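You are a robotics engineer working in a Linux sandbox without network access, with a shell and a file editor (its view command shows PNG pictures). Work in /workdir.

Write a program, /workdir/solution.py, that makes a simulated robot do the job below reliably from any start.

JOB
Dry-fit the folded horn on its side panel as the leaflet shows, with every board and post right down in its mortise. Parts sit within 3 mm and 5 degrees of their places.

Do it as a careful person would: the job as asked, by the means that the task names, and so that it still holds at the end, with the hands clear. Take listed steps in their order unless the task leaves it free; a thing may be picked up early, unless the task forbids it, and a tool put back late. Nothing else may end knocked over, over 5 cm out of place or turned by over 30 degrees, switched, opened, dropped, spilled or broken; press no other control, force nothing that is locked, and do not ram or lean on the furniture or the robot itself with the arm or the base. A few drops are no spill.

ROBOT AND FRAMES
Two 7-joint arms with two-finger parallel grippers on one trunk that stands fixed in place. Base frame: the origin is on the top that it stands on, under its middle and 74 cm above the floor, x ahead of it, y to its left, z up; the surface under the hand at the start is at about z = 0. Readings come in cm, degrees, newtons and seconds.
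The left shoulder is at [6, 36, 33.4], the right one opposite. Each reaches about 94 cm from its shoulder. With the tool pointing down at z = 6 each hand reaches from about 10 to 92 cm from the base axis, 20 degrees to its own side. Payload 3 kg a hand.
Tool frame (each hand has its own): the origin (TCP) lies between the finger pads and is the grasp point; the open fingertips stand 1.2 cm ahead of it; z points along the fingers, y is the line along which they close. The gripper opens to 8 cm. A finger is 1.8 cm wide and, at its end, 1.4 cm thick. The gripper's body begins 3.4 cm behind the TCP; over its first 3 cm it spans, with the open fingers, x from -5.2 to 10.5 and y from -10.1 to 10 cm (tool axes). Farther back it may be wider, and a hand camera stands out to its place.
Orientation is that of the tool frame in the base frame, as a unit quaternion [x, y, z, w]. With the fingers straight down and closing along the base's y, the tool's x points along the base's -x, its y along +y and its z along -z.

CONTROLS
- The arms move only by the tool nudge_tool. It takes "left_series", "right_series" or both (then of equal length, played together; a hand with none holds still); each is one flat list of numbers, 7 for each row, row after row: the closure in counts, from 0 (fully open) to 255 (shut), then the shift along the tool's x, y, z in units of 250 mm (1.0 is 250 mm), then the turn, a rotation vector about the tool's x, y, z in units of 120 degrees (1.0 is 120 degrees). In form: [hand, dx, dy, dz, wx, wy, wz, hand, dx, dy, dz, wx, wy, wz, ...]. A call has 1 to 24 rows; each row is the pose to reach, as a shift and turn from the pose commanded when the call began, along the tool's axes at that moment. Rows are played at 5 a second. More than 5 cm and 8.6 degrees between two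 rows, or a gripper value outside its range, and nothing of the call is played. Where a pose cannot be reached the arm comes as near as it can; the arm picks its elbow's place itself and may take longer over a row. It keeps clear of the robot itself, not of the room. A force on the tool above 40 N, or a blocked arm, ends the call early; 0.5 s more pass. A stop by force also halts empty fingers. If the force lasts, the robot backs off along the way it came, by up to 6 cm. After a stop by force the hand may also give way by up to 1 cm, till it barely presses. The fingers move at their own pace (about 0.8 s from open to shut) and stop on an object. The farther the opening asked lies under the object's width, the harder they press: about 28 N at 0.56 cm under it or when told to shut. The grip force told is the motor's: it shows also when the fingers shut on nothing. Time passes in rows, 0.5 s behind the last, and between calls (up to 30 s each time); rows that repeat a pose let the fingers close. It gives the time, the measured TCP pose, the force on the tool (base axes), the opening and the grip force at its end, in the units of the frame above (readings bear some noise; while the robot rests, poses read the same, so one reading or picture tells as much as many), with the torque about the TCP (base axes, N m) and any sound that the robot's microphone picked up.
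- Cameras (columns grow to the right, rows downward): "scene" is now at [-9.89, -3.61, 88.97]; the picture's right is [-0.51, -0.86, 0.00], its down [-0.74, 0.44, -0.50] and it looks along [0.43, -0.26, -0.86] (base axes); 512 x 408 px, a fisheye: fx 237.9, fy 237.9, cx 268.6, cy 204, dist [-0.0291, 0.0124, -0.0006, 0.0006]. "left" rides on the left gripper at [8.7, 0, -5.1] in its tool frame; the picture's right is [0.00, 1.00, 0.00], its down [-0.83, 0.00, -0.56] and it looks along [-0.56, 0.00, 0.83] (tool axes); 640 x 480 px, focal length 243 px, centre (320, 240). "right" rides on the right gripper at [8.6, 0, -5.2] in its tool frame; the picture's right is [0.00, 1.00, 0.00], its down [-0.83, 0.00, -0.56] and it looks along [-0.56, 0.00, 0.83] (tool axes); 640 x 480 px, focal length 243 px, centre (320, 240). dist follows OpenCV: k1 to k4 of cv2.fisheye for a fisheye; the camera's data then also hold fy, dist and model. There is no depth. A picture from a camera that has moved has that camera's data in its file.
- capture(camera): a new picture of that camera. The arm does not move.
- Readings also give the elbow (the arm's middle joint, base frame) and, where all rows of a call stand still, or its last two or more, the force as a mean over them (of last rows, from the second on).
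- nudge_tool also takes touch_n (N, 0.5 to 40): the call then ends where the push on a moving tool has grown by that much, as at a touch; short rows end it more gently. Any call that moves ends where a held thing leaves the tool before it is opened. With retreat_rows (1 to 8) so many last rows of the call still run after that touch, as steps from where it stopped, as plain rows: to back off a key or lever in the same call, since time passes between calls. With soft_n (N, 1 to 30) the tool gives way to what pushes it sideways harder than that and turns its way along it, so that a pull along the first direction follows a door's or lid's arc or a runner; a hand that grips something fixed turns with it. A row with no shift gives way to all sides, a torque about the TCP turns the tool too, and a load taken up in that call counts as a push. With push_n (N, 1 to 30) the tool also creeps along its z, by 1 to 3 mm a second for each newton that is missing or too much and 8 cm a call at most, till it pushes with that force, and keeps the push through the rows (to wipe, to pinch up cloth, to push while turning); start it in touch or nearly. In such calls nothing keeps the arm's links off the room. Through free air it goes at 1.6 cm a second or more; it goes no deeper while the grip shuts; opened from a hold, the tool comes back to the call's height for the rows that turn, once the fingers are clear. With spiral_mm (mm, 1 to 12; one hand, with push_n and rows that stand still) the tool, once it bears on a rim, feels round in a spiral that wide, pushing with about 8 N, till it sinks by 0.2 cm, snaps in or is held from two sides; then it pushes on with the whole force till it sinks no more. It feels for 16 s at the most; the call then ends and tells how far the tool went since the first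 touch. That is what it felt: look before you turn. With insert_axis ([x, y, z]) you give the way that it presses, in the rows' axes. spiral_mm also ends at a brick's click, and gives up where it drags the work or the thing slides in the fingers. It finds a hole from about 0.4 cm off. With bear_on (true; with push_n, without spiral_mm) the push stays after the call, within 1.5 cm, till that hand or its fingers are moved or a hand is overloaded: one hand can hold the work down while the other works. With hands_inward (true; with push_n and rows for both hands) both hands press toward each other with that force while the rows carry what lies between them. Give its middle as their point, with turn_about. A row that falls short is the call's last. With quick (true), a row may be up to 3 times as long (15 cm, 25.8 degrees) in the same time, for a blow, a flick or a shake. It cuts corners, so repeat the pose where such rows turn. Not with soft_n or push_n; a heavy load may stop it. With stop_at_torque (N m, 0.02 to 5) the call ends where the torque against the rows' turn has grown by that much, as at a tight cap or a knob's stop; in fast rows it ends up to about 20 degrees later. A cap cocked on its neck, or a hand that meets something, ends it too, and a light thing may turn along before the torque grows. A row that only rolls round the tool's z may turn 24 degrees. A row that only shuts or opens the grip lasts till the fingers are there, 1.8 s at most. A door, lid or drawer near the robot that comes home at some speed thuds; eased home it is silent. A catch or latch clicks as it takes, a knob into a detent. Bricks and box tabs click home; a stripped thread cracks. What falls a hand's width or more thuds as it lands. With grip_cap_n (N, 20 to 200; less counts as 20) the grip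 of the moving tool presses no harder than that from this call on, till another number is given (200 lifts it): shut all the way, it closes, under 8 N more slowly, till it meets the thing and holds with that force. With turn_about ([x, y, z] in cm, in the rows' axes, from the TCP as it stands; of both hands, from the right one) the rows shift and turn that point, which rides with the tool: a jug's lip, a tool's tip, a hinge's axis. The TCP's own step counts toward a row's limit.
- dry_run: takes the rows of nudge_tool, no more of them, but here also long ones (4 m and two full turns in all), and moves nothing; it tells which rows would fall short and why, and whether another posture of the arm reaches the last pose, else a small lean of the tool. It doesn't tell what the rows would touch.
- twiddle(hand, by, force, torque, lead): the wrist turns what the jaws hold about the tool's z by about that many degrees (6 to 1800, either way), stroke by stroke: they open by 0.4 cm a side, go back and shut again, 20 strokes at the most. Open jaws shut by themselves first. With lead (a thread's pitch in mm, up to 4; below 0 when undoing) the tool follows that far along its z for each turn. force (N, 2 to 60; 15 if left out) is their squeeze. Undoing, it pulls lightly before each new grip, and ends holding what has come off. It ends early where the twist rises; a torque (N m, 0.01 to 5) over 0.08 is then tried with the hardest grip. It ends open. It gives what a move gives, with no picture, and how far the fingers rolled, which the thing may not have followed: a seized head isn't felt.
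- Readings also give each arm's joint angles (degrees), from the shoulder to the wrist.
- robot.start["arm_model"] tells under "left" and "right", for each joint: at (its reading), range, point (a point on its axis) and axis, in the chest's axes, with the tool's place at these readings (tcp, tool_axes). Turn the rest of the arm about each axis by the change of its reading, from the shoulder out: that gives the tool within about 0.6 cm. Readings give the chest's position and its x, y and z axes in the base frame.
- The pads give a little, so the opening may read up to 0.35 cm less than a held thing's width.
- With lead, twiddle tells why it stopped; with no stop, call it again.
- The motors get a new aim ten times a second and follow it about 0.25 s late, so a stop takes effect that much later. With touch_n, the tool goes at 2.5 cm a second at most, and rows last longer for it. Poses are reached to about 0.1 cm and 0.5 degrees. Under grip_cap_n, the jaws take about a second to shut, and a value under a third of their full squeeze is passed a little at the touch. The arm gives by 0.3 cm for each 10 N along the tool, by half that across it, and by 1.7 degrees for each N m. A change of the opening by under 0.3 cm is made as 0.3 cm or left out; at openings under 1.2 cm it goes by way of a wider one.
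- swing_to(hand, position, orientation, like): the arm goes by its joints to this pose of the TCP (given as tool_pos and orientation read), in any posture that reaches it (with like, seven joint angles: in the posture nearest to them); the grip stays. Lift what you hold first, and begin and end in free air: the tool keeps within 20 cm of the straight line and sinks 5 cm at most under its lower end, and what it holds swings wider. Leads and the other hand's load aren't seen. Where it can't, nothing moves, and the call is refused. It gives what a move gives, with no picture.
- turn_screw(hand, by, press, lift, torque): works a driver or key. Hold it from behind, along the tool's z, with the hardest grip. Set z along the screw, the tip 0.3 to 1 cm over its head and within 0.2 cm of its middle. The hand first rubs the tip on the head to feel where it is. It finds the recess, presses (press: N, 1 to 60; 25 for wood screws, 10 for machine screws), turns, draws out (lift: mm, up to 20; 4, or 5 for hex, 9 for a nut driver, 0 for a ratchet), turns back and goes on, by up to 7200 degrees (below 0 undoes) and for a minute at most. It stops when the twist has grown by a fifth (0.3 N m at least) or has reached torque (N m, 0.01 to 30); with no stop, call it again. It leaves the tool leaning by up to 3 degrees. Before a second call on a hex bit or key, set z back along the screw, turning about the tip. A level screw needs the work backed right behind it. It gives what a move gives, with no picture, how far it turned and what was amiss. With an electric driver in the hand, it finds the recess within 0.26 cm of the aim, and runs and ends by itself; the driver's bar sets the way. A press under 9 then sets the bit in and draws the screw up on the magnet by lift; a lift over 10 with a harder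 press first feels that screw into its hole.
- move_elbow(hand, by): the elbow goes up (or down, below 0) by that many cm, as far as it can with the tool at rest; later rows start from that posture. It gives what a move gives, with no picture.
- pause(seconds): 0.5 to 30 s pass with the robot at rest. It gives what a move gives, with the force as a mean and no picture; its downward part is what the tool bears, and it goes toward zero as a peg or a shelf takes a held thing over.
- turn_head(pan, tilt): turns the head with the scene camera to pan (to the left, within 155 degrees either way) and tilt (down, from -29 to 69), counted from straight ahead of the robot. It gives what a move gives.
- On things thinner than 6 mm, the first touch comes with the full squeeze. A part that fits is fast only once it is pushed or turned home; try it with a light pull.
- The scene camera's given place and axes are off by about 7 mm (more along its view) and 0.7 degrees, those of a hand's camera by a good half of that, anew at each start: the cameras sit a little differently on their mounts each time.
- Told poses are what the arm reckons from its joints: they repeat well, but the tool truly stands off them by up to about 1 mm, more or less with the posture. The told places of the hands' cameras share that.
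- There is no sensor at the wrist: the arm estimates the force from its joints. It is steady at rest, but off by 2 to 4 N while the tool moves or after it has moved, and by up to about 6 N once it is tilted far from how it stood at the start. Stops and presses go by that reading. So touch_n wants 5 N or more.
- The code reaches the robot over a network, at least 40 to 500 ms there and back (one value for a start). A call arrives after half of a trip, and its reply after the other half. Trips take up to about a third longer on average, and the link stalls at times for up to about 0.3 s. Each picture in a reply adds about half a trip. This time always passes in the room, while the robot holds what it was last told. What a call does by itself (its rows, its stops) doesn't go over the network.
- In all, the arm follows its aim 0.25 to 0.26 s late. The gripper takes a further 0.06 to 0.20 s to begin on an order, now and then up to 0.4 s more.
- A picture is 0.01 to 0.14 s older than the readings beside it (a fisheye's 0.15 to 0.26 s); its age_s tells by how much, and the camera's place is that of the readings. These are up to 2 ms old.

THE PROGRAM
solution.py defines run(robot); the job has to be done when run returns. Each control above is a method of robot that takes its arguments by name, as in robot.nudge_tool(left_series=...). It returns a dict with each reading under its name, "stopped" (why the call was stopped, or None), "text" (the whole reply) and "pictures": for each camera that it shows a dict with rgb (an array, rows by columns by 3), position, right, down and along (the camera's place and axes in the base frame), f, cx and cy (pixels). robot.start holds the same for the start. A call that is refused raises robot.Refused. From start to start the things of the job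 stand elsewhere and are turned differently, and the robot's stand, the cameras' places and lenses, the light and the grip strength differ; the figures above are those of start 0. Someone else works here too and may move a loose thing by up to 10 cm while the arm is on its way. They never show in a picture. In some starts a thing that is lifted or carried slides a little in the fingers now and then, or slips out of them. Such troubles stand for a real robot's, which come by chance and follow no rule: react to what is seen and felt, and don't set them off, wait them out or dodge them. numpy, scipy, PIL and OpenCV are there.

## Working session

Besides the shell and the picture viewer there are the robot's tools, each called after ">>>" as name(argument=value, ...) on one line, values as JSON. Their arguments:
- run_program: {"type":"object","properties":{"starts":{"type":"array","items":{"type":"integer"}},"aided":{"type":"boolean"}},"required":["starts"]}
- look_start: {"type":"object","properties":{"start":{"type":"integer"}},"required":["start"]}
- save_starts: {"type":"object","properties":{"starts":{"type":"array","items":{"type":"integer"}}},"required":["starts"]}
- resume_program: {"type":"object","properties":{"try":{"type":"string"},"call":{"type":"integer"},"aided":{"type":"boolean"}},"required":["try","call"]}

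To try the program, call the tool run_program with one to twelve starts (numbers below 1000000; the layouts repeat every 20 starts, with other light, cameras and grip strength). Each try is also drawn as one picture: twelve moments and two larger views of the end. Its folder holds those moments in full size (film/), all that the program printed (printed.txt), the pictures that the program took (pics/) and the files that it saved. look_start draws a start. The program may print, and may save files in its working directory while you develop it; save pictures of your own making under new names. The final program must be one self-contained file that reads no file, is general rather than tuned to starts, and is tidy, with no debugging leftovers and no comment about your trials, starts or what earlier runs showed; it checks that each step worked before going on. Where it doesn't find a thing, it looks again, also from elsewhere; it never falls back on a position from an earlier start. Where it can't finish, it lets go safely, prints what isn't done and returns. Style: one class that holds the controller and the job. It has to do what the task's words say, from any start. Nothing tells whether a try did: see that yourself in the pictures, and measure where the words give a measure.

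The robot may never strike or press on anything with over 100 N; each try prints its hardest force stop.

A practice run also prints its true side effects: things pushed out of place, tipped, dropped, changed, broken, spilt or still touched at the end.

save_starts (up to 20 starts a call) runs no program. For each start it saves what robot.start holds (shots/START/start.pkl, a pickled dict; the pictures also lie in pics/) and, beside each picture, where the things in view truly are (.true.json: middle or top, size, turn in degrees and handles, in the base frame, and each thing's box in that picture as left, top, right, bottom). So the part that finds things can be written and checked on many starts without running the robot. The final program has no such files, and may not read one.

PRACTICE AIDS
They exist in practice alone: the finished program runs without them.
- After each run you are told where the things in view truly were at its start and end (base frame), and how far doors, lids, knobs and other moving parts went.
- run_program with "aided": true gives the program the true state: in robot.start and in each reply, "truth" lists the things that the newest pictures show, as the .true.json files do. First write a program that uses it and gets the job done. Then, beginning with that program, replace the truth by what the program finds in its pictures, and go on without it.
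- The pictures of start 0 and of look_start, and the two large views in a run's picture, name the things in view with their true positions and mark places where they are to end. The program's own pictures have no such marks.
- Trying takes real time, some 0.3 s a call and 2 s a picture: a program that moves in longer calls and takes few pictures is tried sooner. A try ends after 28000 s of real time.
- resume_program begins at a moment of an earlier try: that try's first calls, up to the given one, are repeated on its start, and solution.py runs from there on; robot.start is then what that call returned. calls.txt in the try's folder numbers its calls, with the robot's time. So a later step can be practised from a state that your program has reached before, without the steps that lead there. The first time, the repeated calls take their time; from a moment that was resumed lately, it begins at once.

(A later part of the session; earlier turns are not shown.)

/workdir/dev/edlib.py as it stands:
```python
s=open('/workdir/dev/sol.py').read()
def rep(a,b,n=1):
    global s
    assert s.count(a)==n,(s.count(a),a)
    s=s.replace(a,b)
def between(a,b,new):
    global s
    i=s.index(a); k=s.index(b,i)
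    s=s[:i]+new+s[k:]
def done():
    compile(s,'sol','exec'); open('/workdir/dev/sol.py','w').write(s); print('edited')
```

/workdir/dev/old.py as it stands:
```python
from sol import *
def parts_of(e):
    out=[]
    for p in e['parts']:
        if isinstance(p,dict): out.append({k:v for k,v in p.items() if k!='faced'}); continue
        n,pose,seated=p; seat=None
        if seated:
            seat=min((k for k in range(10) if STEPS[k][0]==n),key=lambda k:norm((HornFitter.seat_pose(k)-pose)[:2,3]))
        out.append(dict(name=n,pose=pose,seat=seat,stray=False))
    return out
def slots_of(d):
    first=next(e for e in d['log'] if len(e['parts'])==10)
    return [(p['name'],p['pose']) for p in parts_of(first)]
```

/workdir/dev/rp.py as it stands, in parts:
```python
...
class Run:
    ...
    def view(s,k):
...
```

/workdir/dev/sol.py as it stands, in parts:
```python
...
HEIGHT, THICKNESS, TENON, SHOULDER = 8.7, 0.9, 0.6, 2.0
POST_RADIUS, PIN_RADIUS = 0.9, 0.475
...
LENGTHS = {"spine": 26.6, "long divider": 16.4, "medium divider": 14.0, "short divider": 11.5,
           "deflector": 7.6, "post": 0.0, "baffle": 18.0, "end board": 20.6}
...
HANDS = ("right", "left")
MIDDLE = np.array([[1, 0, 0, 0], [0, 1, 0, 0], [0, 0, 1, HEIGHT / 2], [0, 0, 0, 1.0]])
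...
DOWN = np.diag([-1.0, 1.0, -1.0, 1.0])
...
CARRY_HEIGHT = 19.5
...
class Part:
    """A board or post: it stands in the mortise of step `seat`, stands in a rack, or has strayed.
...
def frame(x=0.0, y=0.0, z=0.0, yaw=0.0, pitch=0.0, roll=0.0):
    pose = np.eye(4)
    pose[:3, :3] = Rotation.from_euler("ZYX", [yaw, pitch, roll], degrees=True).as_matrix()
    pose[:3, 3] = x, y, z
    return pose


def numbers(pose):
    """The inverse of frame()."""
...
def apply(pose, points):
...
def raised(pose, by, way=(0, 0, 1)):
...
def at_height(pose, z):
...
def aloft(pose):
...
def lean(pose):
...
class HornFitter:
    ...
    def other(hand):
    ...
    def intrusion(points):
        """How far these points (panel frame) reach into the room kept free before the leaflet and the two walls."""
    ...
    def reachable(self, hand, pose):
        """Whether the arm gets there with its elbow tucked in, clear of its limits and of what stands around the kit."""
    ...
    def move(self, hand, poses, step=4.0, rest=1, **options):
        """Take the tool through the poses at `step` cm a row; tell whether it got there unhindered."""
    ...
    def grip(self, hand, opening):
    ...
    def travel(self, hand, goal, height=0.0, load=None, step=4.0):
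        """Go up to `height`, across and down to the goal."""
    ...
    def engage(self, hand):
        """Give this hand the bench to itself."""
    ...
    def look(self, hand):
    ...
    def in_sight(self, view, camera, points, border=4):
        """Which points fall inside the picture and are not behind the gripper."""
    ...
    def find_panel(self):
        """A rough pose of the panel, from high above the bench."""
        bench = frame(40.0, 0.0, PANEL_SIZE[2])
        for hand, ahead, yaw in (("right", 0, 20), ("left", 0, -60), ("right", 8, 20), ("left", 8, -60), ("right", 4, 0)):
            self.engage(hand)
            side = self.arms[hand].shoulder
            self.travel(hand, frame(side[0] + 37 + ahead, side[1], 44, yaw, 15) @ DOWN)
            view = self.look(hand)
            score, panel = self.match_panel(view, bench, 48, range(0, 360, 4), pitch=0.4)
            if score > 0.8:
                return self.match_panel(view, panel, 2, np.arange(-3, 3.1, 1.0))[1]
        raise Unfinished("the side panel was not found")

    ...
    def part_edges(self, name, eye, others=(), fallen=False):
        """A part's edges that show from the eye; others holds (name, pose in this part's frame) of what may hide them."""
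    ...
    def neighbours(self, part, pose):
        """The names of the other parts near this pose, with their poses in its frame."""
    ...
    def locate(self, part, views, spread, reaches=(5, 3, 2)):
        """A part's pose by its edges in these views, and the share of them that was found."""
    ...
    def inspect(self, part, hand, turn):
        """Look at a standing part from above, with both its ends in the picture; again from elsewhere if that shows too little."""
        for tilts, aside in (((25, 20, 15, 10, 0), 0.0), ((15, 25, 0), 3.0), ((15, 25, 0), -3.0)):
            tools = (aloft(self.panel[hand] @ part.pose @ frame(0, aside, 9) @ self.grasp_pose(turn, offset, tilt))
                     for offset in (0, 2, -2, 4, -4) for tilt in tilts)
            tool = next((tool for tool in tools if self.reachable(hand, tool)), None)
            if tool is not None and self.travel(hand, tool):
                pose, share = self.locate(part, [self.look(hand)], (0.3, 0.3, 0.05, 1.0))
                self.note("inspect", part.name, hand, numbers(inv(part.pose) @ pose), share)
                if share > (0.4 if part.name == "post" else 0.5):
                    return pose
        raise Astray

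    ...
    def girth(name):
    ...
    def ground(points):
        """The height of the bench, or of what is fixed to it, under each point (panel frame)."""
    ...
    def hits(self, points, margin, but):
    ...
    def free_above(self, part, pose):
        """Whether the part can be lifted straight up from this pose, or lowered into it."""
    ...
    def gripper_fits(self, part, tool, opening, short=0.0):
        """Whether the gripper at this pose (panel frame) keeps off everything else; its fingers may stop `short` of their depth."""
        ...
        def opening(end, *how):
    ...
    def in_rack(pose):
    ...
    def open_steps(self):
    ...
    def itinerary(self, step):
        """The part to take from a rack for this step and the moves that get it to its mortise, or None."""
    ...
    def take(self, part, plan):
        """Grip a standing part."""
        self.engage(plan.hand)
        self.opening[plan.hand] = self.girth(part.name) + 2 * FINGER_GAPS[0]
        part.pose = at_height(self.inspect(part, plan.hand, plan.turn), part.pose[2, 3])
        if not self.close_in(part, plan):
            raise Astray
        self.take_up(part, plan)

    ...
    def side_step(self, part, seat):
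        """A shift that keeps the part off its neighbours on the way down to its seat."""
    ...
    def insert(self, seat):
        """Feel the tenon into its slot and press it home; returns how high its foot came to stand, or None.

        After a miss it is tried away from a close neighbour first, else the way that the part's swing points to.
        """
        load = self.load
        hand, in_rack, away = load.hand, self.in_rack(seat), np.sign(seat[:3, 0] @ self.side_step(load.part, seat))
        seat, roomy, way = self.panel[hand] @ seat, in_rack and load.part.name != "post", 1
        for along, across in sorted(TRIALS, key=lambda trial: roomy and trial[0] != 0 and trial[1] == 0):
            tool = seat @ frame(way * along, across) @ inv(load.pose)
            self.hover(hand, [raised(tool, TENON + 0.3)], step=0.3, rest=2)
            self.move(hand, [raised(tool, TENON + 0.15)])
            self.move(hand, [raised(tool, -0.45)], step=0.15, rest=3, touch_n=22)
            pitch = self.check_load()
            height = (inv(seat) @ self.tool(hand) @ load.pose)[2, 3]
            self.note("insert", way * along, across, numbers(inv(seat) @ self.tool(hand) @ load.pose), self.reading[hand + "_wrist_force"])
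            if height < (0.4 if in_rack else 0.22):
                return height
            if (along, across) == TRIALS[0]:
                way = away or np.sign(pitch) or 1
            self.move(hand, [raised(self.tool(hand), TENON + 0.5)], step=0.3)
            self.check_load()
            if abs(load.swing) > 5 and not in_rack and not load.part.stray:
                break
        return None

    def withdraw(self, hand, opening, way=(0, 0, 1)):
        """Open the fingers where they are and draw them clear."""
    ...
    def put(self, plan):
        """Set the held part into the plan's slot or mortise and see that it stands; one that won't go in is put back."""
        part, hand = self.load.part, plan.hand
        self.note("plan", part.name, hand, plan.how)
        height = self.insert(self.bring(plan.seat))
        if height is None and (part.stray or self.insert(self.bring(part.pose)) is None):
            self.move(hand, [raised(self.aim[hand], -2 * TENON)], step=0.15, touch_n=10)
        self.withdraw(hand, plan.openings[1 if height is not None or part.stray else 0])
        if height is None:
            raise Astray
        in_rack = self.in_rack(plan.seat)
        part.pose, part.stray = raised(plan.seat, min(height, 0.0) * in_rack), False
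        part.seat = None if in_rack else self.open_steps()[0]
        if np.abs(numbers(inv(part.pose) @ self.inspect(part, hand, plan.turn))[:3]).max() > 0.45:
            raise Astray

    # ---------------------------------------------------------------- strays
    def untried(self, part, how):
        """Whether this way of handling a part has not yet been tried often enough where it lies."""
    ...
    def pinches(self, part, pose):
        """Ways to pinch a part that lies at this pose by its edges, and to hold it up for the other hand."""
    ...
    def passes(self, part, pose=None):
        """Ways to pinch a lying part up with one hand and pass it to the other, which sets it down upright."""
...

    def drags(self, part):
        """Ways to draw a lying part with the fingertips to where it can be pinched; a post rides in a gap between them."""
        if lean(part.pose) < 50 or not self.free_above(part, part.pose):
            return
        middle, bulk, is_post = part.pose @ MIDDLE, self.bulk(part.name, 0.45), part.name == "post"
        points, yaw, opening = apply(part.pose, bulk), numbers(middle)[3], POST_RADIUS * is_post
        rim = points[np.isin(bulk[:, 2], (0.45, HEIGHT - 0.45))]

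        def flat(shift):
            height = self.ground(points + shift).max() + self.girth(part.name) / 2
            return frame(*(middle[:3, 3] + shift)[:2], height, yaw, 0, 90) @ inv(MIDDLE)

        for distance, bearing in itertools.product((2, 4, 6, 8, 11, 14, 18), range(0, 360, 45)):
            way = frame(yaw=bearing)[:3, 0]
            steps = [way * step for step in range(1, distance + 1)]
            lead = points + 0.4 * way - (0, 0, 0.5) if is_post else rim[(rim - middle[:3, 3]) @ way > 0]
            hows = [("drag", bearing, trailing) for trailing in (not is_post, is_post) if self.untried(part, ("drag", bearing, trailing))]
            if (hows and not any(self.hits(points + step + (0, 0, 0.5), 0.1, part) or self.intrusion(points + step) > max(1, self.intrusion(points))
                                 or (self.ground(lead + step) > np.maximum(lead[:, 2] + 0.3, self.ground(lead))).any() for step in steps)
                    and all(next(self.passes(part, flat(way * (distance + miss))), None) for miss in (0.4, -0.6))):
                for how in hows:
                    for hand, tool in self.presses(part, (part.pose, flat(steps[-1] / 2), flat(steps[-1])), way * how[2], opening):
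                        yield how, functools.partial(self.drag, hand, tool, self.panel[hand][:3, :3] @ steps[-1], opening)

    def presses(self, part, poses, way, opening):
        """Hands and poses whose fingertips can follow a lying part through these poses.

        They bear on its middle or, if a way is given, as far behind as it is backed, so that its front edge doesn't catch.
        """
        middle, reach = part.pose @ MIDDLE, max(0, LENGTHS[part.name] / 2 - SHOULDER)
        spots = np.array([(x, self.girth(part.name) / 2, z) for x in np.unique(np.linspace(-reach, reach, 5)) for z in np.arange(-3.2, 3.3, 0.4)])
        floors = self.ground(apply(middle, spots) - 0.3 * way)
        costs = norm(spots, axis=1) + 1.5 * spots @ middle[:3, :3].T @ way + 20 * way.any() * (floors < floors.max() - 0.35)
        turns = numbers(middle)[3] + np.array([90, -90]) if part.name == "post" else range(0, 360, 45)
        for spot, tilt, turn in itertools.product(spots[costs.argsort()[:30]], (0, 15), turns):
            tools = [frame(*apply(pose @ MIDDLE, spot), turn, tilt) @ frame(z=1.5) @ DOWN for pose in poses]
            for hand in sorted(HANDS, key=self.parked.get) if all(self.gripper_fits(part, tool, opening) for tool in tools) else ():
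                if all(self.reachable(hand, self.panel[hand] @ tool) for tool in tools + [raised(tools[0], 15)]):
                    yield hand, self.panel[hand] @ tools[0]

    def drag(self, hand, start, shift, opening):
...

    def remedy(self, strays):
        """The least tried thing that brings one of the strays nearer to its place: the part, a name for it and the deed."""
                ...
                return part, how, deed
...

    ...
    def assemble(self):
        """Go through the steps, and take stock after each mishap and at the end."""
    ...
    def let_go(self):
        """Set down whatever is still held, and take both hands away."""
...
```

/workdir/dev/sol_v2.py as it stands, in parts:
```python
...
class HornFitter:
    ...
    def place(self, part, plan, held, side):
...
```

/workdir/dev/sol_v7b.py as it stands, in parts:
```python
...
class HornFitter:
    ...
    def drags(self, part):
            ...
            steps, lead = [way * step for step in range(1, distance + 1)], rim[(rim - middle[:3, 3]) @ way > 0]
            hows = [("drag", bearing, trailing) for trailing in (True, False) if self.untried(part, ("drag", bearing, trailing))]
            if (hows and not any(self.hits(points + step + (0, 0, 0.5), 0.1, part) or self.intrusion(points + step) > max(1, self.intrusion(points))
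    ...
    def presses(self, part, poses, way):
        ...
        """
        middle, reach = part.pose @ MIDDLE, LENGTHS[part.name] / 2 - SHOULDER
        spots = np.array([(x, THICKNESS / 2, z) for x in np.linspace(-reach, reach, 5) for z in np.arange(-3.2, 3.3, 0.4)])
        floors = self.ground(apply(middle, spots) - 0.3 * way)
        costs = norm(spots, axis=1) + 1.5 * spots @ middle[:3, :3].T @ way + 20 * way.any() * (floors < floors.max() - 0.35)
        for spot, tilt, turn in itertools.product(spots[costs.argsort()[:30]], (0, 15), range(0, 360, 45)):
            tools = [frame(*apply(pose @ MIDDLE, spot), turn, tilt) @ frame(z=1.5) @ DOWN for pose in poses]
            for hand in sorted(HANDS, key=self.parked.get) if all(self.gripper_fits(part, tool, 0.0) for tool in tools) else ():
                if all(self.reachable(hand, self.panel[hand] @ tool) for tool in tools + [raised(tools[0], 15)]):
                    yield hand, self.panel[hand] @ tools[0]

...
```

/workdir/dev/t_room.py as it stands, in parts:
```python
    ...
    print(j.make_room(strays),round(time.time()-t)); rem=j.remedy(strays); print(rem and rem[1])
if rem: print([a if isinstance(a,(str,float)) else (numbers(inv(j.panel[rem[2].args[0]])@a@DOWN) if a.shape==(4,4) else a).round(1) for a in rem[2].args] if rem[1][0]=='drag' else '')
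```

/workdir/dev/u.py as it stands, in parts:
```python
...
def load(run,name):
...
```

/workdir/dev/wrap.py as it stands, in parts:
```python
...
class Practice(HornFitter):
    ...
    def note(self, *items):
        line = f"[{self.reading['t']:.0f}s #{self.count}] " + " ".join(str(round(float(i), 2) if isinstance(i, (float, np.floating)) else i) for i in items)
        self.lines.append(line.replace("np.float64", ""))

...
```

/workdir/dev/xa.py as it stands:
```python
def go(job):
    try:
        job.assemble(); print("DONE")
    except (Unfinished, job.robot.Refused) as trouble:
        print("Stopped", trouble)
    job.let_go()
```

```bash
cd /workdir/dev; cat > e.py <<'EOF'
from edlib import *
rep('''        hand, in_rack, away = load.hand, self.in_rack(seat), np.sign(seat[:3, 0] @ self.side_step(load.part, seat))
''','''        hand, in_rack, away = load.hand, self.in_rack(seat), np.sign(round(seat[:3, 0] @ self.side_step(load.part, seat), 1))
''')
done()
EOF
python3 e.py; cat > t_nb.py <<'EOF'
import sys,time
from rp import *
from multiprocessing import Pool
def one(name):
    r=Run(name); j=r.j; r.verbose=False; out=[]
    for k in range(13,len(r.log)):
        e=r.log[k]
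        if e['by']=='inspect' and r.log[k-1]['by']=='check_load' and e['truth']:
            v=r.view(k)
            for p in j.parts:
                if p.stray or norm((p.pose-v.eye@inv(j.mount[e['hand']]))[:2,3])>16: continue
                eye=(inv(p.pose)@v.eye); ed=j.part_edges(p.name,eye[:3,3],j.neighbours(p,p.pose)); n=j.in_sight(v,eye,ed[:,:3]).sum()
                pose,share=j.locate(p,[v],(0.2,0.2,0.05,0.7))
                c=apply(j.panel[e['hand']]@p.pose,(0,0,HEIGHT/2))
                t=min(e['truth'],key=lambda t:norm(np.array(t['centre'])-c))
                out.append((name,k,p.name,n,share,np.abs(numbers(inv(p.pose)@pose)[:2]).max(),norm(np.array(t['centre'])-c),t['tilt']))
    return out
if __name__=='__main__':
    names=[os.path.basename(f) for f in sorted(glob.glob('/workdir/runs/03[05]_*'))]
    t=time.time()
    with Pool(6) as p: R=sum(p.map(one,names),[])
    pickle.dump(R,open('/tmp/nb.pkl','wb')); print(len(R),time.time()-t)
EOF
nproc; OMP_NUM_THREADS=1 python3 t_nb.py; python3 - <<'EOF'
import pickle,numpy as np
R=pickle.load(open('/tmp/nb.pkl','rb'))
good=[r for r in R if r[6]<0.5]; bad=[r for r in R if r[6]>=0.5]
for lo in (40,80,120):
    g=np.array([(r[4],r[5]) for r in good if r[3]>=lo]); print(lo,len(g),'share pct',np.percentile(g[:,0],[0,0.5,1,2,5,50]).round(2),'moved',np.percentile(g[:,1],[95,99,100]).round(2))
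for r in bad[:25]: print(r[0],r[1],r[2],r[3],*np.round(r[4:],2))
EOF
```

```text
edited
2
763 10.445164203643799
40 725 share pct [0.48 0.59 0.62 0.67 0.73 0.89] moved [0.15 0.2  0.4 ]
80 674 share pct [0.55 0.63 0.68 0.71 0.75 0.89] moved [0.15 0.19 0.4 ]
120 614 share pct [0.61 0.68 0.7  0.72 0.77 0.89] moved [0.15 0.18 0.4 ]
030_start65 56 spine 122 0.29 0.15 0.93 12.0
030_start65 62 spine 124 0.37 0.23 0.85 12.0
035_start75 42 spine 131 0.3 0.33 3.97 66.0
035_start75 48 spine 85 0.01 0.06 3.97 66.0
035_start75 54 spine 267 0.35 0.05 4.02 66.0
035_start75 60 spine 180 0.13 0.36 3.97 66.0
035_start75 73 end board 152 0.12 0.08 3.53 0.0
035_start76 115 long divider 191 0.23 0.11 3.86 75.0
035_start76 115 short divider 176 0.24 0.1 4.69 78.0
035_start76 115 medium divider 206 0.04 0.17 4.54 75.0
035_start76 115 post 143 0.21 0.22 4.56 75.0
035_start78 121 end board 224 0.25 0.21 5.43 92.0
035_start81 206 end board 150 0.11 0.13 3.59 0.0
```

```bash
cd /workdir/dev; cat > e.py <<'EOF'
from edlib import *
rep('''        """Look at a standing part from above, with both its ends in the picture; again from elsewhere if that shows too little."""''','''        """A standing part's pose and a view of it from above; it is looked at again from elsewhere if that shows too little."""''')
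rep('''                pose, share = self.locate(part, [self.look(hand)], (0.3, 0.3, 0.05, 1.0))
''','''                view = self.look(hand)
                pose, share = self.locate(part, [view], (0.3, 0.3, 0.05, 1.0))
''')
rep('''                    return pose
        raise Astray
''','''                    return pose, view
        raise Astray

    def upset(self, part, view):
        """Whether a standing part that this view should show well is gone from its place."""
        eye = inv(part.pose) @ view.eye
        edges = self.part_edges(part.name, eye[:3, 3], self.neighbours(part, part.pose))
        return self.in_sight(view, eye, edges[:, :3]).sum() > 60 and self.locate(part, [view], (0.2, 0.2, 0.05, 0.7))[1] < 0.43
''')
rep("at_height(self.inspect(part, plan.hand, plan.turn), part.pose[2, 3])","at_height(self.inspect(part, plan.hand, plan.turn)[0], part.pose[2, 3])")
rep('''        if np.abs(numbers(inv(part.pose) @ self.inspect(part, hand, plan.turn))[:3]).max() > 0.45:
            raise Astray
''','''        pose, view = self.inspect(part, hand, plan.turn)
        beside = [other for other in self.parts if other is not part and not other.stray and norm((other.pose - pose)[:2, 3]) < 16]
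        if np.abs(numbers(inv(part.pose) @ pose)[:3]).max() > 0.45 or any(self.upset(other, view) for other in beside):
            raise Astray
''')
rep('''and see that it stands; one that won't go in is put back."""''','''and see that it and its neighbours stand; if it won't go in, put it back."""''')
done()
EOF
python3 e.py; grep -n '"""Set the held part' sol.py | awk '{print length($0)}'; awk '{ if (length($0)>140) print FILENAME": "FNR": "length($0) }' sol.py; python3 res.py 040_start76 343 xa.py; tail -3 /workdir/runs/040_start76/calls.txt; grep -c capture /workdir/runs/040_start76/calls.txt
```

```text
edited
142
sol.py: 672: 143
sol.py: 684: 143
sol.py: 756: 141
sol.py: 786: 142
sol.py: 841: 144
sol.py: 980: 147
sol.py: 1103: 141
sol.py: 1373: 148
sol.py: 1388: 145
sol.py: 1491: 145
sol.py: 1561: 148
sol.py: 1574: 146
call 1521
1520 2611.7 s nudge_tool
1521 2611.8 s capture
1522 2626.9 s nudge_tool
473
```

```bash
cd /workdir/dev; cat xl.py; ./ev.sh 035_start74 0 70 | grep "plan\|INJ"; ./ev.sh 035_start79 0 70 | grep "plan\|INJ"
```

```text
JOINTS=1
def truth_of(job,name,hand):
    r=job.robot.capture(camera=hand)
    return [(t['centre'],t['yaw'],t['tilt']) for t in r['truth'] if TRUE.get(t['name'],t['name'])==name]
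def pinch(name,end,cam,tilt=0):
    return frame(end*(LENGTHS[name]/2-0.85),0.85,HEIGHT/2,0,0,-90)@frame(yaw=0 if cam<0 else 180)@DOWN
def dry(job,hand,pose):
    c=twist(inv(job.aim[hand])@pose)
    r=job.robot.dry_run(**{hand+'_series':[0,*(c[:3]/25).tolist(),*(c[3:]/120).tolist()]})
    return r['text'][:260]
[#24] plan spine right (0, 0, (0.0), 0, 2.7)
[#30] plan long divider right (180, 180, (0.0), 0, 2.7)
[#36] plan medium divider left (180, 180, (-0.5), 0, 2.7)
[#42] plan short divider left (0, 180, (2.5), 0, 2.7)
[#48] plan deflector right (180, 180, (0.0), 10, 1.9)
[#54] plan post left (300, 0, 0, 0, 2.7)
[#54] INJECT post 21
[#54] STOP left fly INJECTED DROP
[#67] plan deflector right (180, 0, (0.0), 10, 1.9)
[#24] plan spine right (0, 0, (0.0), 0, 2.7)
[#30] plan long divider right (180, 180, (0.0), 0, 2.7)
[#36] plan medium divider right (0, 0, (-4.0), 10, 2.3)
[#42] plan short divider left (0, 180, (3.5), 0, 2.7)
[#48] plan deflector left (180, 180, (0.0), 0, 2.7)
[#54] plan post right (300, 0, 0, 10, 2.3)
[#60] plan post left (330, 0, 0, 15, 2.3)
[#67] plan baffle right (180, 180, (-2.5), 10, 2.3)
[#67] INJECT baffle 14
[#67] STOP right fly INJECTED DROP
```

```bash
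cd /workdir/dev; cat > xg.py <<'EOF'
def go(job):
    part,plans=job.itinerary(job.open_steps()[0]); plan=plans[0]; hand=plan.hand
    job.take(part,plan)
    side=np.sign(part.pose[1,3])
    job.move(hand,[raised(job.aim[hand],10)])
    spot=frame(GUT[0],side*GUT[1],GUT[2],0,GUT[3])
    yaw=numbers(inv(job.panel[hand])@job.aim[hand]@job.load.pose)[3]
    goal=job.panel[hand]@spot@frame(yaw=yaw)@inv(job.load.pose)
    job.move(hand,[raised(goal,6),goal],step=1.0)
    job.grip(hand,4.0); job.load=None
    job.robot.pause(seconds=1.5)
    job.move(hand,[aloft(job.aim[hand])])
    try:
        job.assemble(); print("DONE")
    except (Unfinished, job.robot.Refused) as trouble:
        print("Stopped", trouble)
    job.let_go()
GUT=(-1,17.4,-1.0,25)
EOF
python3 res.py 035_start79 59 xg.py
```

```text
call 213
```

>>> resume_program(try="035_start79", call=213, aided=true)

```text
start 79: the program ran to its end; ended at 845 s after 191 calls; force stops 0; side effects: none; picture: runs/042_start79/film.png
truly, at the start (base frame, cm): spine board middle [29.0, 16.4, 5.0], turned 0.0 degrees; long divider middle [29.0, 9.2, 5.0], turned 0.0 degrees; medium divider middle [29.0, -43.2, 5.0], turned 0.0 degrees; short divider middle [24.0, -39.6, 5.0], turned 0.0 degrees; deflector board middle [24.0, 5.6, 5.0], turned 0.0 degrees; baffle board middle [29.0, -46.8, 5.0], turned 0.0 degrees; end board middle [29.0, 12.8, 5.0], turned 0.0 degrees; end board middle [29.0, -50.4, 5.0], turned 0.0 degrees; beech brace post middle [36.0, 5.6, 5.0], turned 90.0 degrees; beech brace post middle [36.0, -39.6, 5.0], turned 90.0 degrees; leaflet middle [53.8, -19.8, 13.3], turned -87.0 degrees; mortised side panel middle [29.0, -17.0, 0.8], turned -90.0 degrees; ceramic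 resistor middle [37.5, 31.0, 1.5], turned -90.0 degrees; ceramic resistor middle [31.8, 31.0, 1.5], turned -90.0 degrees; red capacitor middle [37.6, 39.0, 2.5], turned -90.0 degrees; yellow capacitor middle [31.8, 39.0, 2.2], turned -90.0 degrees
truly, at the end (base frame, cm): spine board middle [38.9, -17.0, 5.3], turned 90.0 degrees; long divider middle [27.9, -11.1, 5.3], turned 0.0 degrees; medium divider middle [31.3, -14.9, 5.3], turned 5.0 degrees; short divider middle [25.5, -20.6, 5.3], turned 5.0 degrees; deflector board middle [35.2, -27.1, 5.3], turned 45.0 degrees; baffle board middle [29.0, -46.8, 5.0], turned 0.0 degrees; end board middle [29.0, 12.8, 5.0], turned 0.0 degrees; end board middle [29.0, -50.4, 5.0], turned 0.0 degrees; beech brace post middle [27.9, -0.9, 0.9], turned -93.0 degrees; beech brace post middle [32.5, -7.1, 5.3], turned 89.0 degrees; leaflet middle [53.8, 62.0, 13.3], turned -90.0 degrees; crossover board middle [29.0, 62.0, 2.7], turned -90.0 degrees; red capacitor middle [37.6, 39.0, 2.5], turned -90.0 degrees; yellow capacitor middle [31.8, 39.0, 2.2], turned -90.0 degrees
Stopped no way was found to go on
```

```bash
cd /workdir/dev; ./ev.sh 042_start79; grep dragging /workdir/runs/042_start79/notes.txt | cut -c1-140; python3 t_room.py 042_start79 -1
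```

```text
[#13] found post [ 2.87 16.84 -0.42 177.52 89.63 179.76] 0.88
[#13] REMEDY post ('drag', 180, False)
[#13] STOP right drag row 12 (right hand): touch
[#13] STOP right drag row 4 (right hand): touch
[#24] found post [ -1.09 16.03 -0.4 -177.08 89.52 5.98] 0.83
[#36] found post [ -1.1 16. -0.49 -92.6 0. 90.06] 0.85
[#47] found post [-1.1 16.02 -0.46 -0.78 89.12 2.55] 0.83
[#58] found post [-1.09 16.01 -0.45 -2.44 89.46 0.54] 0.88
[#70] found post [ -1.1 16.02 -0.37 -0.08 89.97 -177.26] 0.85
[486s #13]    dragging {'touch_n': 10} [  0.08  16.97   2.9  177.76  15.06  -0.15] [0.4 0.  2.7] [-0.01  0.2   0.26]
[489s #13]    dragging {'touch_n': 7} [  0.05  17.03   1.64 177.74  15.06  -0.26] [0.9 1.8 3. ] [-0.18  0.15  0.21]
[490s #13]    dragging {'touch_n': 7} [  0.05  17.     1.63 177.62  15.06  -0.28] [2.1 1.8 4. ] [-0.07  0.17  0.19]
[491s #13]    dragging {} [  0.06  17.01   1.59 177.59  15.05  -0.52] [0.8 3.2 9.9] [-0.04  0.21  0.21]
[495s #13]    dragging {} [-13.93  16.9    1.23 177.64  15.06  -0.16] [1.9 0.2 0.6] [0.22 0.16 0.26]
[('post', array([ -1.1,  16. ,  -0.4, -92.8,  -0. ,  90. ]))]
None 10
False 92
None
```

```bash
cd /workdir/dev; cat > e.py <<'EOF'
from edlib import *
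between('''        middle, reach = part.pose @ MIDDLE, max(0''','''        for spot, tilt, turn in itertools.product(spots''','''        middle, reach = part.pose @ MIDDLE, LENGTHS[part.name] / 2 - SHOULDER
        if part.name == "post":
            spots, turns = np.array([(0, POST_RADIUS, z) for z in range(-2, 3)]), numbers(middle)[3] + np.array([90, -90, 0, 180])
        else:
            spots = np.array([(x, THICKNESS / 2, z) for x in np.linspace(-reach, reach, 5) for z in np.arange(-3.2, 3.3, 0.4)])
            turns = range(0, 360, 45)
        floors = self.ground(apply(middle, spots) - 0.3 * way)
        costs = norm(spots, axis=1) + 1.5 * spots @ middle[:3, :3].T @ way + 20 * way.any() * (floors < floors.max() - 0.35)
''')
rep('''for trailing in (not is_post, is_post) if''','''for trailing in (True, False) if''')
done()
EOF
python3 e.py; cat > t_dbg.py <<'EOF'
import sys,time
from rp import *
r=Run(sys.argv[1]); j=r.j
j.parts=[Part(**p) for p in r.d['parts']]; j.slots=[Part(n,p) for n,p in r.log[-1]['slots']]
part=[p for p in j.parts if p.stray][0]
if len(sys.argv)>2: j.parts=[p for p in j.parts if p.seat is None]
m=part.pose@MIDDLE; yaw=numbers(m)[3]; j.patience=1
for dx in (-8,-11,-14,-18,8,11,14):
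    pose=frame(m[0,3]+dx,m[1,3],-0.6,yaw,0,90)@inv(MIDDLE)
    t=time.time(); print(dx,len(list(j.pinches(part,pose))),next(j.passes(part,pose),[None])[0],round(time.time()-t,1))
print([ (h, numbers(inv(j.panel[d.args[0]])@d.args[1]@DOWN).round(1)) for h,d in itertools.islice(j.drags(part),2)])
EOF
python3 t_dbg.py 042_start79 | sed 's/np.float64//g'; python3 t_dbg.py 042_start79 bare| sed 's/np.float64//g'
```

```text
edited
-8 0 None 0.1
-11 24 ('pinch', 'right', (-5.0), (5.0), (-1.0), (0.0)) 1.1
-14 71 ('pinch', 'right', (-4.0), (5.0), (1.0), (-0.0)) 2.0
-18 83 ('pinch', 'right', (-6.0), (5.0), (1.0), (-0.0)) 2.3
8 0 None 0.0
11 0 None 0.1
14 0 None 0.1
[(('drag', 180, True), array([-0.1, 16.4,  2. , 87.2, 15. ,  0. ])), (('drag', 180, True), array([ -1.1,  16. ,   2. , -92.8,   0. ,   0. ]))]
-8 0 None 0.1
-11 36 ('pinch', 'right', (-5.0), (5.0), (-1.0), (0.0)) 1.2
-14 83 ('pinch', 'right', (-4.0), (5.0), (1.0), (-0.0)) 2.0
-18 83 ('pinch', 'right', (-6.0), (5.0), (1.0), (-0.0)) 2.3
8 0 None 0.0
11 0 None 0.1
14 0 None 0.1
[(('drag', 180, True), array([ 0.9, 15.9,  2. , -2.8,  0. ,  0. ])), (('drag', 180, True), array([ 0.9, 15.9,  2. , -2.8,  0. ,  0. ]))]
```

```bash
cd /workdir/dev; python3 res.py 035_start79 59 xg.py
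```

```text
call 213
```

>>> resume_program(try="035_start79", call=213, aided=true)

```text
start 79: the program ran to its end; ended at 2068 s after 824 calls; force stops 17, the hardest at 40 N; side effects: none; picture: runs/043_start79/film.png
truly, at the start (base frame, cm): spine board middle [29.0, 16.4, 5.0], turned 0.0 degrees; long divider middle [29.0, 9.2, 5.0], turned 0.0 degrees; medium divider middle [29.0, -43.2, 5.0], turned 0.0 degrees; short divider middle [24.0, -39.6, 5.0], turned 0.0 degrees; deflector board middle [24.0, 5.6, 5.0], turned 0.0 degrees; baffle board middle [29.0, -46.8, 5.0], turned 0.0 degrees; end board middle [29.0, 12.8, 5.0], turned 0.0 degrees; end board middle [29.0, -50.4, 5.0], turned 0.0 degrees; beech brace post middle [36.0, 5.6, 5.0], turned 90.0 degrees; beech brace post middle [36.0, -39.6, 5.0], turned 90.0 degrees; leaflet middle [53.8, -19.8, 13.3], turned -87.0 degrees; mortised side panel middle [29.0, -17.0, 0.8], turned -90.0 degrees; ceramic resistor middle [37.5, 31.0, 1.5], turned -90.0 degrees; ceramic resistor middle [31.8, 31.0, 1.5], turned -90.0 degrees; red capacitor middle [37.6, 39.0, 2.5], turned -90.0 degrees; yellow capacitor middle [31.8, 39.0, 2.2], turned -90.0 degrees
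truly, at the end (base frame, cm): spine board middle [38.9, -17.0, 5.3], turned 90.0 degrees; long divider middle [27.9, -11.0, 5.3], turned 0.0 degrees; medium divider middle [31.3, -14.9, 5.3], turned 5.0 degrees; short divider middle [25.6, -20.6, 5.3], turned 5.0 degrees; deflector board middle [35.2, -27.1, 5.3], turned 45.0 degrees; baffle board middle [29.0, -46.8, 5.0], turned 0.0 degrees; end board middle [29.0, 12.8, 5.0], turned 0.0 degrees; end board middle [29.0, -50.4, 5.0], turned 0.0 degrees; beech brace post middle [25.3, -1.0, 0.9], turned 90.0 degrees; beech brace post middle [32.6, -7.1, 5.3], turned 89.0 degrees; leaflet middle [53.8, 62.0, 13.3], turned -90.0 degrees; crossover board middle [29.0, 62.0, 2.7], turned -90.0 degrees; red capacitor middle [37.6, 39.0, 2.5], turned -90.0 degrees; yellow capacitor middle [31.8, 39.0, 2.2], turned -90.0 degrees
Stopped no way was found to go on
```

```bash
cd /workdir/dev; ./ev.sh 043_start79; grep dragging /workdir/runs/043_start79/notes.txt | cut -c1-140 | head -20
```

```text
[#13] found post [ 2.8 16.33 -0.4 178.44 89.15 -177.63] 0.85
[#13] REMEDY post ('drag', 180, True)
[#13] STOP right drag row 13 (right hand): touch
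[#13] STOP right drag row 3 (right hand): touch
[#13] STOP right drag row 2 (right hand): the force on the tool passed its limit at 40 N (the readings are fro
[#24] found post [ 2.56 16.18 -0.4 -93.78 0. 90.03] 0.84
[#24] REMEDY post ('drag', 180, False)
[#24] STOP right drag row 13 (right hand): touch
[#24] STOP right drag row 3 (right hand): touch
[#24] STOP right drag row 5 (right hand): the force on the tool passed its limit at 40 N (the readings are fro
[#35] found post [ 1.23 16.15 -0.38 176.32 89.59 0.08] 0.85
[#35] REMEDY post ('drag', 180, True)
[#35] STOP right drag row 12 (right hand): touch
[#35] STOP right drag row 4 (right hand): touch
[#35] STOP right drag row 2 (right hand): the force on the tool passed its limit at 40 N (the readings are fro
[#46] found post [ 1.17 16.13 -0.45 -93.56 0. 89.88] 0.84
[#46] REMEDY post ('drag', 180, False)
[#46] STOP right drag row 12 (right hand): touch
[#46] STOP right drag row 3 (right hand): touch
[#46] STOP right drag row 4 (right hand): the force on the tool passed its limit at 40 N (the readings are fro
[#57] found post [ 0.66 16.13 -0.5 -93.58 -0. 90.36] 0.86
[#57] REMEDY post ('drag', 180, True)
[#57] STOP right drag row 12 (right hand): touch
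[#57] STOP right drag row 3 (right hand): touch
[#57] STOP right drag row 8 (right hand): the force on the tool passed its limit at 40 N (the readings are fro
[#68] found post [ -1.08 16.13 -0.37 177.26 88.95 -178.77] 0.87
[#68] REMEDY post ('drag', 180, True)
[#68] STOP right drag row 12 (right hand): touch
[#68] STOP right drag row 4 (right hand): touch
[#68] STOP right drag row 3 (right hand): the force on the tool passed its limit at 40 N (the readings are fro
[#79] found post [ -1.24 16.1 -0.33 -94.07 -0. 89.06] 0.87
[#79] REMEDY post ('drag', 180, False)
[#79] STOP left drag row 13 (left hand): touch
[#79] STOP left drag row 3 (left hand): touch
[#79] STOP left drag row 3 (left hand): the force on the tool passed its limit at 40 N (the readings are from 
[#90] found post [ -1.42 16.08 -0.4 -93.75 0.01 89.5 ] 0.89
[#90] REMEDY post ('drag', 180, True)
[#90] STOP right drag row 11 (right hand): touch
[#90] STOP right drag row 3 (right hand): touch
[#90] STOP right drag row 3 (right hand): the force on the tool passed its limit at 40 N (the readings are fro
[#101] found post [ -1.72 16.07 -0.18 -94.15 -0. 91.34] 0.85
[#101] REMEDY post ('drag', 180, False)
[#101] STOP left drag row 13 (left hand): touch
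[#101] STOP left drag row 4 (left hand): touch
[#101] STOP left drag row 4 (left hand): the force on the tool passed its limit at 40 N (the readings are from
[#112] found post [ -1.95 16.04 -0.33 176.82 89.67 179.91] 0.87
[#112] REMEDY post ('drag', 180, True)
[#112] STOP right drag row 11 (right hand): touch
[#112] STOP right drag row 3 (right hand): touch
[#112] STOP right drag row 5 (right hand): the force on the tool passed its limit at 40 N (the readings are fr
[#123] found post [ -2.59 16.04 -0.45 -93.08 0. 89.53] 0.84
[#123] REMEDY post ('drag', 180, False)
[#123] STOP left drag row 11 (left hand): touch
[#123] STOP left drag row 3 (left hand): touch
[#123] STOP left drag row 2 (left hand): the force on the tool passed its limit at 40 N (the readings are from
[#134] found post [ -2.72 16.02 -0.4 176.5 89.74 179.5 ] 0.85
[#134] REMEDY post ('drag', 180, True)
[#134] STOP right drag row 11 (right hand): touch
[#134] STOP right drag row 4 (right hand): touch
[#134] STOP right drag row 5 (right hand): the force on the tool passed its limit at 40 N (the readings are fr
[#145] found post [ -3.44 16.07 -0.3 -92.85 0. 89.78] 0.85
[#145] REMEDY post ('drag', 180, False)
[#145] STOP left drag row 12 (left hand): touch
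[#145] STOP left drag row 4 (left hand): touch
[#145] STOP left drag row 4 (left hand): the force on the tool passed its limit at 40 N (the readings are from
[#156] found post [ -3.64 16.01 -0.39 -91.85 0. 89.68] 0.87
[#156] REMEDY post ('drag', 180, True)
[#156] STOP left drag row 12 (left hand): touch
[#156] STOP left drag row 4 (left hand): touch
[#167] found post [ -3.63 15.94 -0.41 -90.53 0. 91.17] 0.86
[#167] REMEDY post ('drag', 180, True)
[#167] STOP left drag row 12 (left hand): touch
[#167] STOP left drag row 3 (left hand): touch
[#167] STOP left drag row 5 (left hand): the force on the tool passed its limit at 40 N (the readings are from
[#178] found post [ -3.65 15.94 -0.41 -90.68 0. 90.87] 0.87
[#178] REMEDY post ('drag', 180, False)
[#178] STOP left drag row 11 (left hand): touch
[#178] STOP left drag row 3 (left hand): touch
[#178] STOP left drag row 4 (left hand): the force on the tool passed its limit at 40 N (the readings are from
[#189] found post [ -3.64 15.96 -0.43 -90.22 -0.01 90.36] 0.86
[#189] REMEDY post ('drag', 180, True)
[#189] STOP left drag row 11 (left hand): touch
[#189] STOP left drag row 3 (left hand): touch
[#189] STOP left drag row 3 (left hand): the force on the tool passed its limit at 40 N (the readings are from
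[#200] found post [-3.63 15.89 -0.42 -1.88 89.63 -1.68] 0.86
[#200] REMEDY post ('drag', 180, False)
[#200] STOP left drag row 12 (left hand): touch
[#200] STOP left drag row 3 (left hand): touch
[#200] STOP left drag row 3 (left hand): the force on the tool passed its limit at 40 N (the readings are from
[#211] found post [ -3.63 15.95 -0.32 -90.04 -0. 89.92] 0.86
[#223] found post [ -3.66 15.96 -0.33 179.76 89.48 179.85] 0.89
[#234] found post [ -3.72 15.93 -0.36 179.55 89.82 179.95] 0.84
[#245] found post [ -3.64 15.96 -0.33 -90.29 0. 89.89] 0.83
[#257] found post [ -3.68 15.95 -0.39 -90.24 0. 90.02] 0.91
[482s #13]    dragging {'touch_n': 10} [ 0.95 16.83  3.07 86.47 14.87 -0.02] [0.6 1.5 2. ] [0.03 0.18 0.2 ]
[485s #13]    dragging {'touch_n': 7} [ 0.94 16.9   1.52 86.3  15.03 -0.05] [0.7 0.5 2.1] [-0.01  0.05  0.28]
[487s #13]    dragging {'touch_n': 7} [ 0.92 16.86  1.53 86.3  14.87 -0.04] [0.9 1.3 2.1] [0.   0.08 0.24]
[488s #13]    dragging {} [ 0.93 16.89  1.52 86.3  14.87 -0.04] [0.5 1.2 9.4] [-0.03  0.2   0.15]
[489s #13]    dragging {} [ 0.51 16.88  1.52 86.3  15.03 -0.05] [1.3 2.2 1.8] [-0.16  0.24  0.24]
[557s #24]    dragging {'touch_n': 10} [ 0.68 16.65  2.92 86.21 15.12 -0.14] [0.8 0.5 4.1] [0.14 0.15 0.36]
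[560s #24]    dragging {'touch_n': 7} [ 0.68 16.72  1.58 86.22 15.04 -0.06] [1.3 1.7 2.5] [-0.09  0.34  0.31]
[562s #24]    dragging {'touch_n': 7} [ 0.66 16.67  1.58 86.21 15.12 -0.14] [0.8 1.9 2. ] [-0.17  0.24  0.31]
[563s #24]    dragging {} [ 0.69 16.82  1.55 86.21 14.96 -0.14] [0.3 2.2 8.6] [-0.15  0.35  0.27]
[564s #24]    dragging {} [-3.32 16.77  1.59 86.15 15.03 -0.56] [1.1 1.3 1.6] [-0.11  0.19  0.15]
[634s #35]    dragging {'touch_n': 10} [ 0.25 16.58  3.01 86.05 15.04 -0.08] [-0.2  1.6  1.6] [-0.16  0.09  0.2 ]
[637s #35]    dragging {'touch_n': 7} [ 0.24 16.67  1.56 86.2  14.89  0.44] [1.9 1.3 2. ] [-0.19  0.23  0.1 ]
[639s #35]    dragging {'touch_n': 7} [ 0.22 16.66  1.55 86.17 14.8   0.19] [2.  1.5 2.5] [-0.06  0.19  0.13]
[640s #35]    dragging {} [ 0.23 16.67  1.54 86.16 14.72  0.11] [1.  2.8 9.5] [-0.07  0.1   0.13]
[641s #35]    dragging {} [ 0.15 16.6   1.57 86.15 14.79  0.02] [1.3 1.2 0.9] [-0.09  0.09  0.18]
[712s #46]    dragging {'touch_n': 10} [ 0.27 16.56  2.92 86.39 15.13  0.05] [0.1 1.  3. ] [-0.11  0.22  0.27]
[715s #46]    dragging {'touch_n': 7} [ 0.23 16.61  1.57 86.38 15.04 -0.03] [0.4 0.3 3.5] [0.07 0.14 0.31]
[717s #46]    dragging {'touch_n': 7} [ 0.25 16.66  1.56 86.39 15.13  0.05] [1.  0.1 2.7] [0.   0.22 0.28]
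[718s #46]    dragging {} [ 0.24 16.66  1.55 86.38 15.04 -0.03] [ 0.3  0.2 10.3] [-0.04  0.3   0.28]
[719s #46]    dragging {} [-1.8  16.68  1.58 86.23 15.13  0.02] [0.9 0.3 1.2] [-0.03  0.18  0.2 ]
```

```bash
cd /workdir/dev; cat > e.py <<'EOF'
from edlib import *
between("    def drags(self, part):","    def remedy(self, strays):",'''    def drags(self, part):
        """Ways to draw a lying board, or push a lying post, with the fingertips to where it can be pinched."""
        if lean(part.pose) < 50 or not self.free_above(part, part.pose):
            return
        middle, bulk, is_post = part.pose @ MIDDLE, self.bulk(part.name, 0.45), part.name == "post"
        points, yaw = apply(part.pose, bulk), numbers(middle)[3]
        rim = points[np.isin(bulk[:, 2], (0.45, HEIGHT - 0.45))]

        def flat(shift):
            height = self.ground(points + shift).max() + self.girth(part.name) / 2
            return frame(*(middle[:3, 3] + shift)[:2], height, yaw, 0, 90) @ inv(MIDDLE)

        def clear(step):
            return not (self.hits(points + step + (0, 0, 0.5), 0.1, part) or self.intrusion(points + step) > max(1, self.intrusion(points))
                        or (self.ground(lead + step) > np.maximum(lead[:, 2] + 0.3, self.ground(lead))).any())

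        for distance, bearing in itertools.product((2, 4, 6, 8, 11, 14, 18), range(0, 360, 45)):
            way = frame(yaw=bearing)[:3, 0]
            lead = points + 0.4 * way - (0, 0, 0.5) if is_post else rim[(rim - middle[:3, 3]) @ way > 0]
            hows = [("drag", bearing, trailing) for trailing in (True, False) if self.untried(part, ("drag", bearing, trailing))]
            if (hows and all(clear(way * step) for step in range(1, distance + 1))
                    and all(next(self.passes(part, flat(way * (distance + miss))), None) for miss in (0.4, -0.6))):
                poses = part.pose, flat(way * distance / 2), flat(way * distance)
                for how in hows:
                    spots = self.push_spots(part, way) if is_post else self.press_spots(part, way * how[2])
                    for hand, tool in self.followers(part, poses, spots):
                        yield how, functools.partial(self.drag, hand, tool, self.panel[hand][:3, :3] @ way * distance, not is_post)

    def press_spots(self, part, way):
        """Spots on a lying board: its middle first or, given a way, as far behind as it is backed, so that its front doesn't catch."""
        middle, reach = part.pose @ MIDDLE, LENGTHS[part.name] / 2 - SHOULDER
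        spots = np.array([(x, THICKNESS / 2, z) for x in np.linspace(-reach, reach, 5) for z in np.arange(-3.2, 3.3, 0.4)])
        floors = self.ground(apply(middle, spots) - 0.3 * way)
        costs = norm(spots, axis=1) + 1.5 * spots @ middle[:3, :3].T @ way + 20 * way.any() * (floors < floors.max() - 0.35)
        return spots[costs.argsort()[:30]]

    @staticmethod
    def push_spots(part, way):
        """Spots just behind a lying post, if it points about the way that it is to go."""
        ahead = way @ part.pose[:3, :3]
        end = np.array([0, -0.8, -np.sign(ahead[2]) * HEIGHT / 2]) - 2 * ahead
        return [end + (aside, 0, 0) for aside in (0, 0.4, -0.4, 0.8, -0.8) if abs(ahead[2]) > 0.8]

    def followers(self, part, poses, spots):
        """Hands and poses whose fingertips can follow one of the spots (from a part's middle) while it goes through these poses."""
        for spot, tilt, turn in itertools.product(spots, (0, 15), range(0, 360, 45)):
            tools = [frame(*apply(pose @ MIDDLE, spot), turn, tilt) @ frame(z=1.5) @ DOWN for pose in poses]
            if part.name == "post" and turn % 90 != round(numbers(part.pose)[3] / 45) % 2 * 45:
                continue
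            for hand in sorted(HANDS, key=self.parked.get) if all(self.gripper_fits(part, tool, 0.0) for tool in tools) else ():
                if all(self.reachable(hand, self.panel[hand] @ tool) for tool in tools + [raised(tools[0], 15)]):
                    yield hand, self.panel[hand] @ tools[0]

    def drag(self, hand, start, shift, press):
        self.engage(hand)
        self.opening[hand] = 0.0
        if self.travel(hand, raised(start, 9), CARRY_HEIGHT) and self.move(hand, [raised(start, 1.0 * press)], step=0.5, rest=2, touch_n=10):
            if press:
                for _ in range(2):
                    self.move(hand, [raised(start, -2.5)], step=0.16, touch_n=7)
                self.move(hand, [raised(self.tool(hand), -0.3)])
                self.move(hand, [frame(*shift) @ self.aim[hand]], step=1.2)
            else:
                self.move(hand, [frame(*shift) @ start], step=0.5, touch_n=12)
        self.withdraw(hand, 0.0)

''')
rep('''    def followers(self, part, poses, spots):
        """Hands and poses whose fingertips can follow one of the spots (from a part's middle) while it goes through these poses."""
        for spot, tilt, turn in itertools.product(spots, (0, 15), range(0, 360, 45)):
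            tools = [frame(*apply(pose @ MIDDLE, spot), turn, tilt) @ frame(z=1.5) @ DOWN for pose in poses]
            if part.name == "post" and turn % 90 != round(numbers(part.pose)[3] / 45) % 2 * 45:
                continue
''','''    def followers(self, part, poses, spots, turns):
        """Hands and poses whose fingertips can follow one of the spots (from a part's middle) while it goes through these poses."""
        for spot, tilt, turn in itertools.product(spots, (0, 15), turns):
            tools = [frame(*apply(pose @ MIDDLE, spot), turn, tilt) @ frame(z=1.5) @ DOWN for pose in poses]
''')
rep("self.followers(part, poses, spots):","self.followers(part, poses, spots, range(bearing, bearing + 360, 90 if is_post else 45)):")
done()
EOF
python3 e.py; python3 t_dbg.py 042_start79 | tail -1| sed 's/np.float64//g'; python3 t_dbg.py 040_start76 | tail -1| sed 's/np.float64//g'; sed -i 's/(str,float)/(str,float,bool)/' t_room.py; python3 t_room.py 040_start76 -1; python3 res.py 035_start79 59 xg.py
```

```text
edited
[(('drag', 180, True), array([  5.3,  16.6,   0.3, -90. ,   0. ,   0. ])), (('drag', 180, False), array([  5.3,  16.6,   0.3, -90. ,   0. ,   0. ]))]
[]
[('post', array([  3.2,  17.6,  -0.3, -65.4,  -0. ,  90.5]))]
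None 5
False 53
None
call 213
```

>>> resume_program(try="035_start79", call=213, aided=true)

```text
start 79: the program ran to its end; ended at 765 s after 151 calls; force stops 0; side effects: none; picture: runs/044_start79/film.png
truly, at the start (base frame, cm): spine board middle [29.0, 16.4, 5.0], turned 0.0 degrees; long divider middle [29.0, 9.2, 5.0], turned 0.0 degrees; medium divider middle [29.0, -43.2, 5.0], turned 0.0 degrees; short divider middle [24.0, -39.6, 5.0], turned 0.0 degrees; deflector board middle [24.0, 5.6, 5.0], turned 0.0 degrees; baffle board middle [29.0, -46.8, 5.0], turned 0.0 degrees; end board middle [29.0, 12.8, 5.0], turned 0.0 degrees; end board middle [29.0, -50.4, 5.0], turned 0.0 degrees; beech brace post middle [36.0, 5.6, 5.0], turned 90.0 degrees; beech brace post middle [36.0, -39.6, 5.0], turned 90.0 degrees; leaflet middle [53.8, -19.8, 13.3], turned -87.0 degrees; mortised side panel middle [29.0, -17.0, 0.8], turned -90.0 degrees; ceramic resistor middle [37.5, 31.0, 1.5], turned -90.0 degrees; ceramic resistor middle [31.8, 31.0, 1.5], turned -90.0 degrees; red capacitor middle [37.6, 39.0, 2.5], turned -90.0 degrees; yellow capacitor middle [31.8, 39.0, 2.2], turned -90.0 degrees
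truly, at the end (base frame, cm): spine board middle [38.9, -17.0, 5.3], turned 90.0 degrees; long divider middle [27.9, -11.0, 5.3], turned 0.0 degrees; medium divider middle [31.3, -14.9, 5.3], turned 5.0 degrees; short divider middle [25.6, -20.6, 5.3], turned 5.0 degrees; deflector board middle [35.2, -27.1, 5.3], turned 45.0 degrees; baffle board middle [29.0, -46.8, 5.0], turned 0.0 degrees; end board middle [29.0, 12.8, 5.0], turned 0.0 degrees; end board middle [29.0, -50.4, 5.0], turned 0.0 degrees; beech brace post middle [31.8, -0.2, 0.9], turned 81.0 degrees; beech brace post middle [32.6, -7.1, 5.3], turned 89.0 degrees; leaflet middle [53.8, 62.0, 13.3], turned -90.0 degrees; crossover board middle [29.0, 62.0, 2.7], turned -90.0 degrees; red capacitor middle [37.6, 39.0, 2.5], turned -90.0 degrees; yellow capacitor middle [31.8, 39.0, 2.2], turned -90.0 degrees
Stopped no way was found to go on
```

```bash
cd /workdir/dev; ./ev.sh 044_start79 | head -40; grep dragging /workdir/runs/044_start79/notes.txt | cut -c1-140 | head -6
```

```text
[#13] found post [ 2.77 16.72 -0.37 168.26 88.58 178.12] 0.87
[#25] found post [ 2.82 16.72 -0.52 -99.84 0. 89.79] 0.85
[#36] found post [ 2.72 16.76 -0.42 169.3 89.18 -0.6 ] 0.86
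[#47] found post [ 2.82 16.69 -0.45 -100. 0. 89.44] 0.88
[#59] found post [ 2.82 16.73 -0.42 169.58 89.44 179.58] 0.87
```

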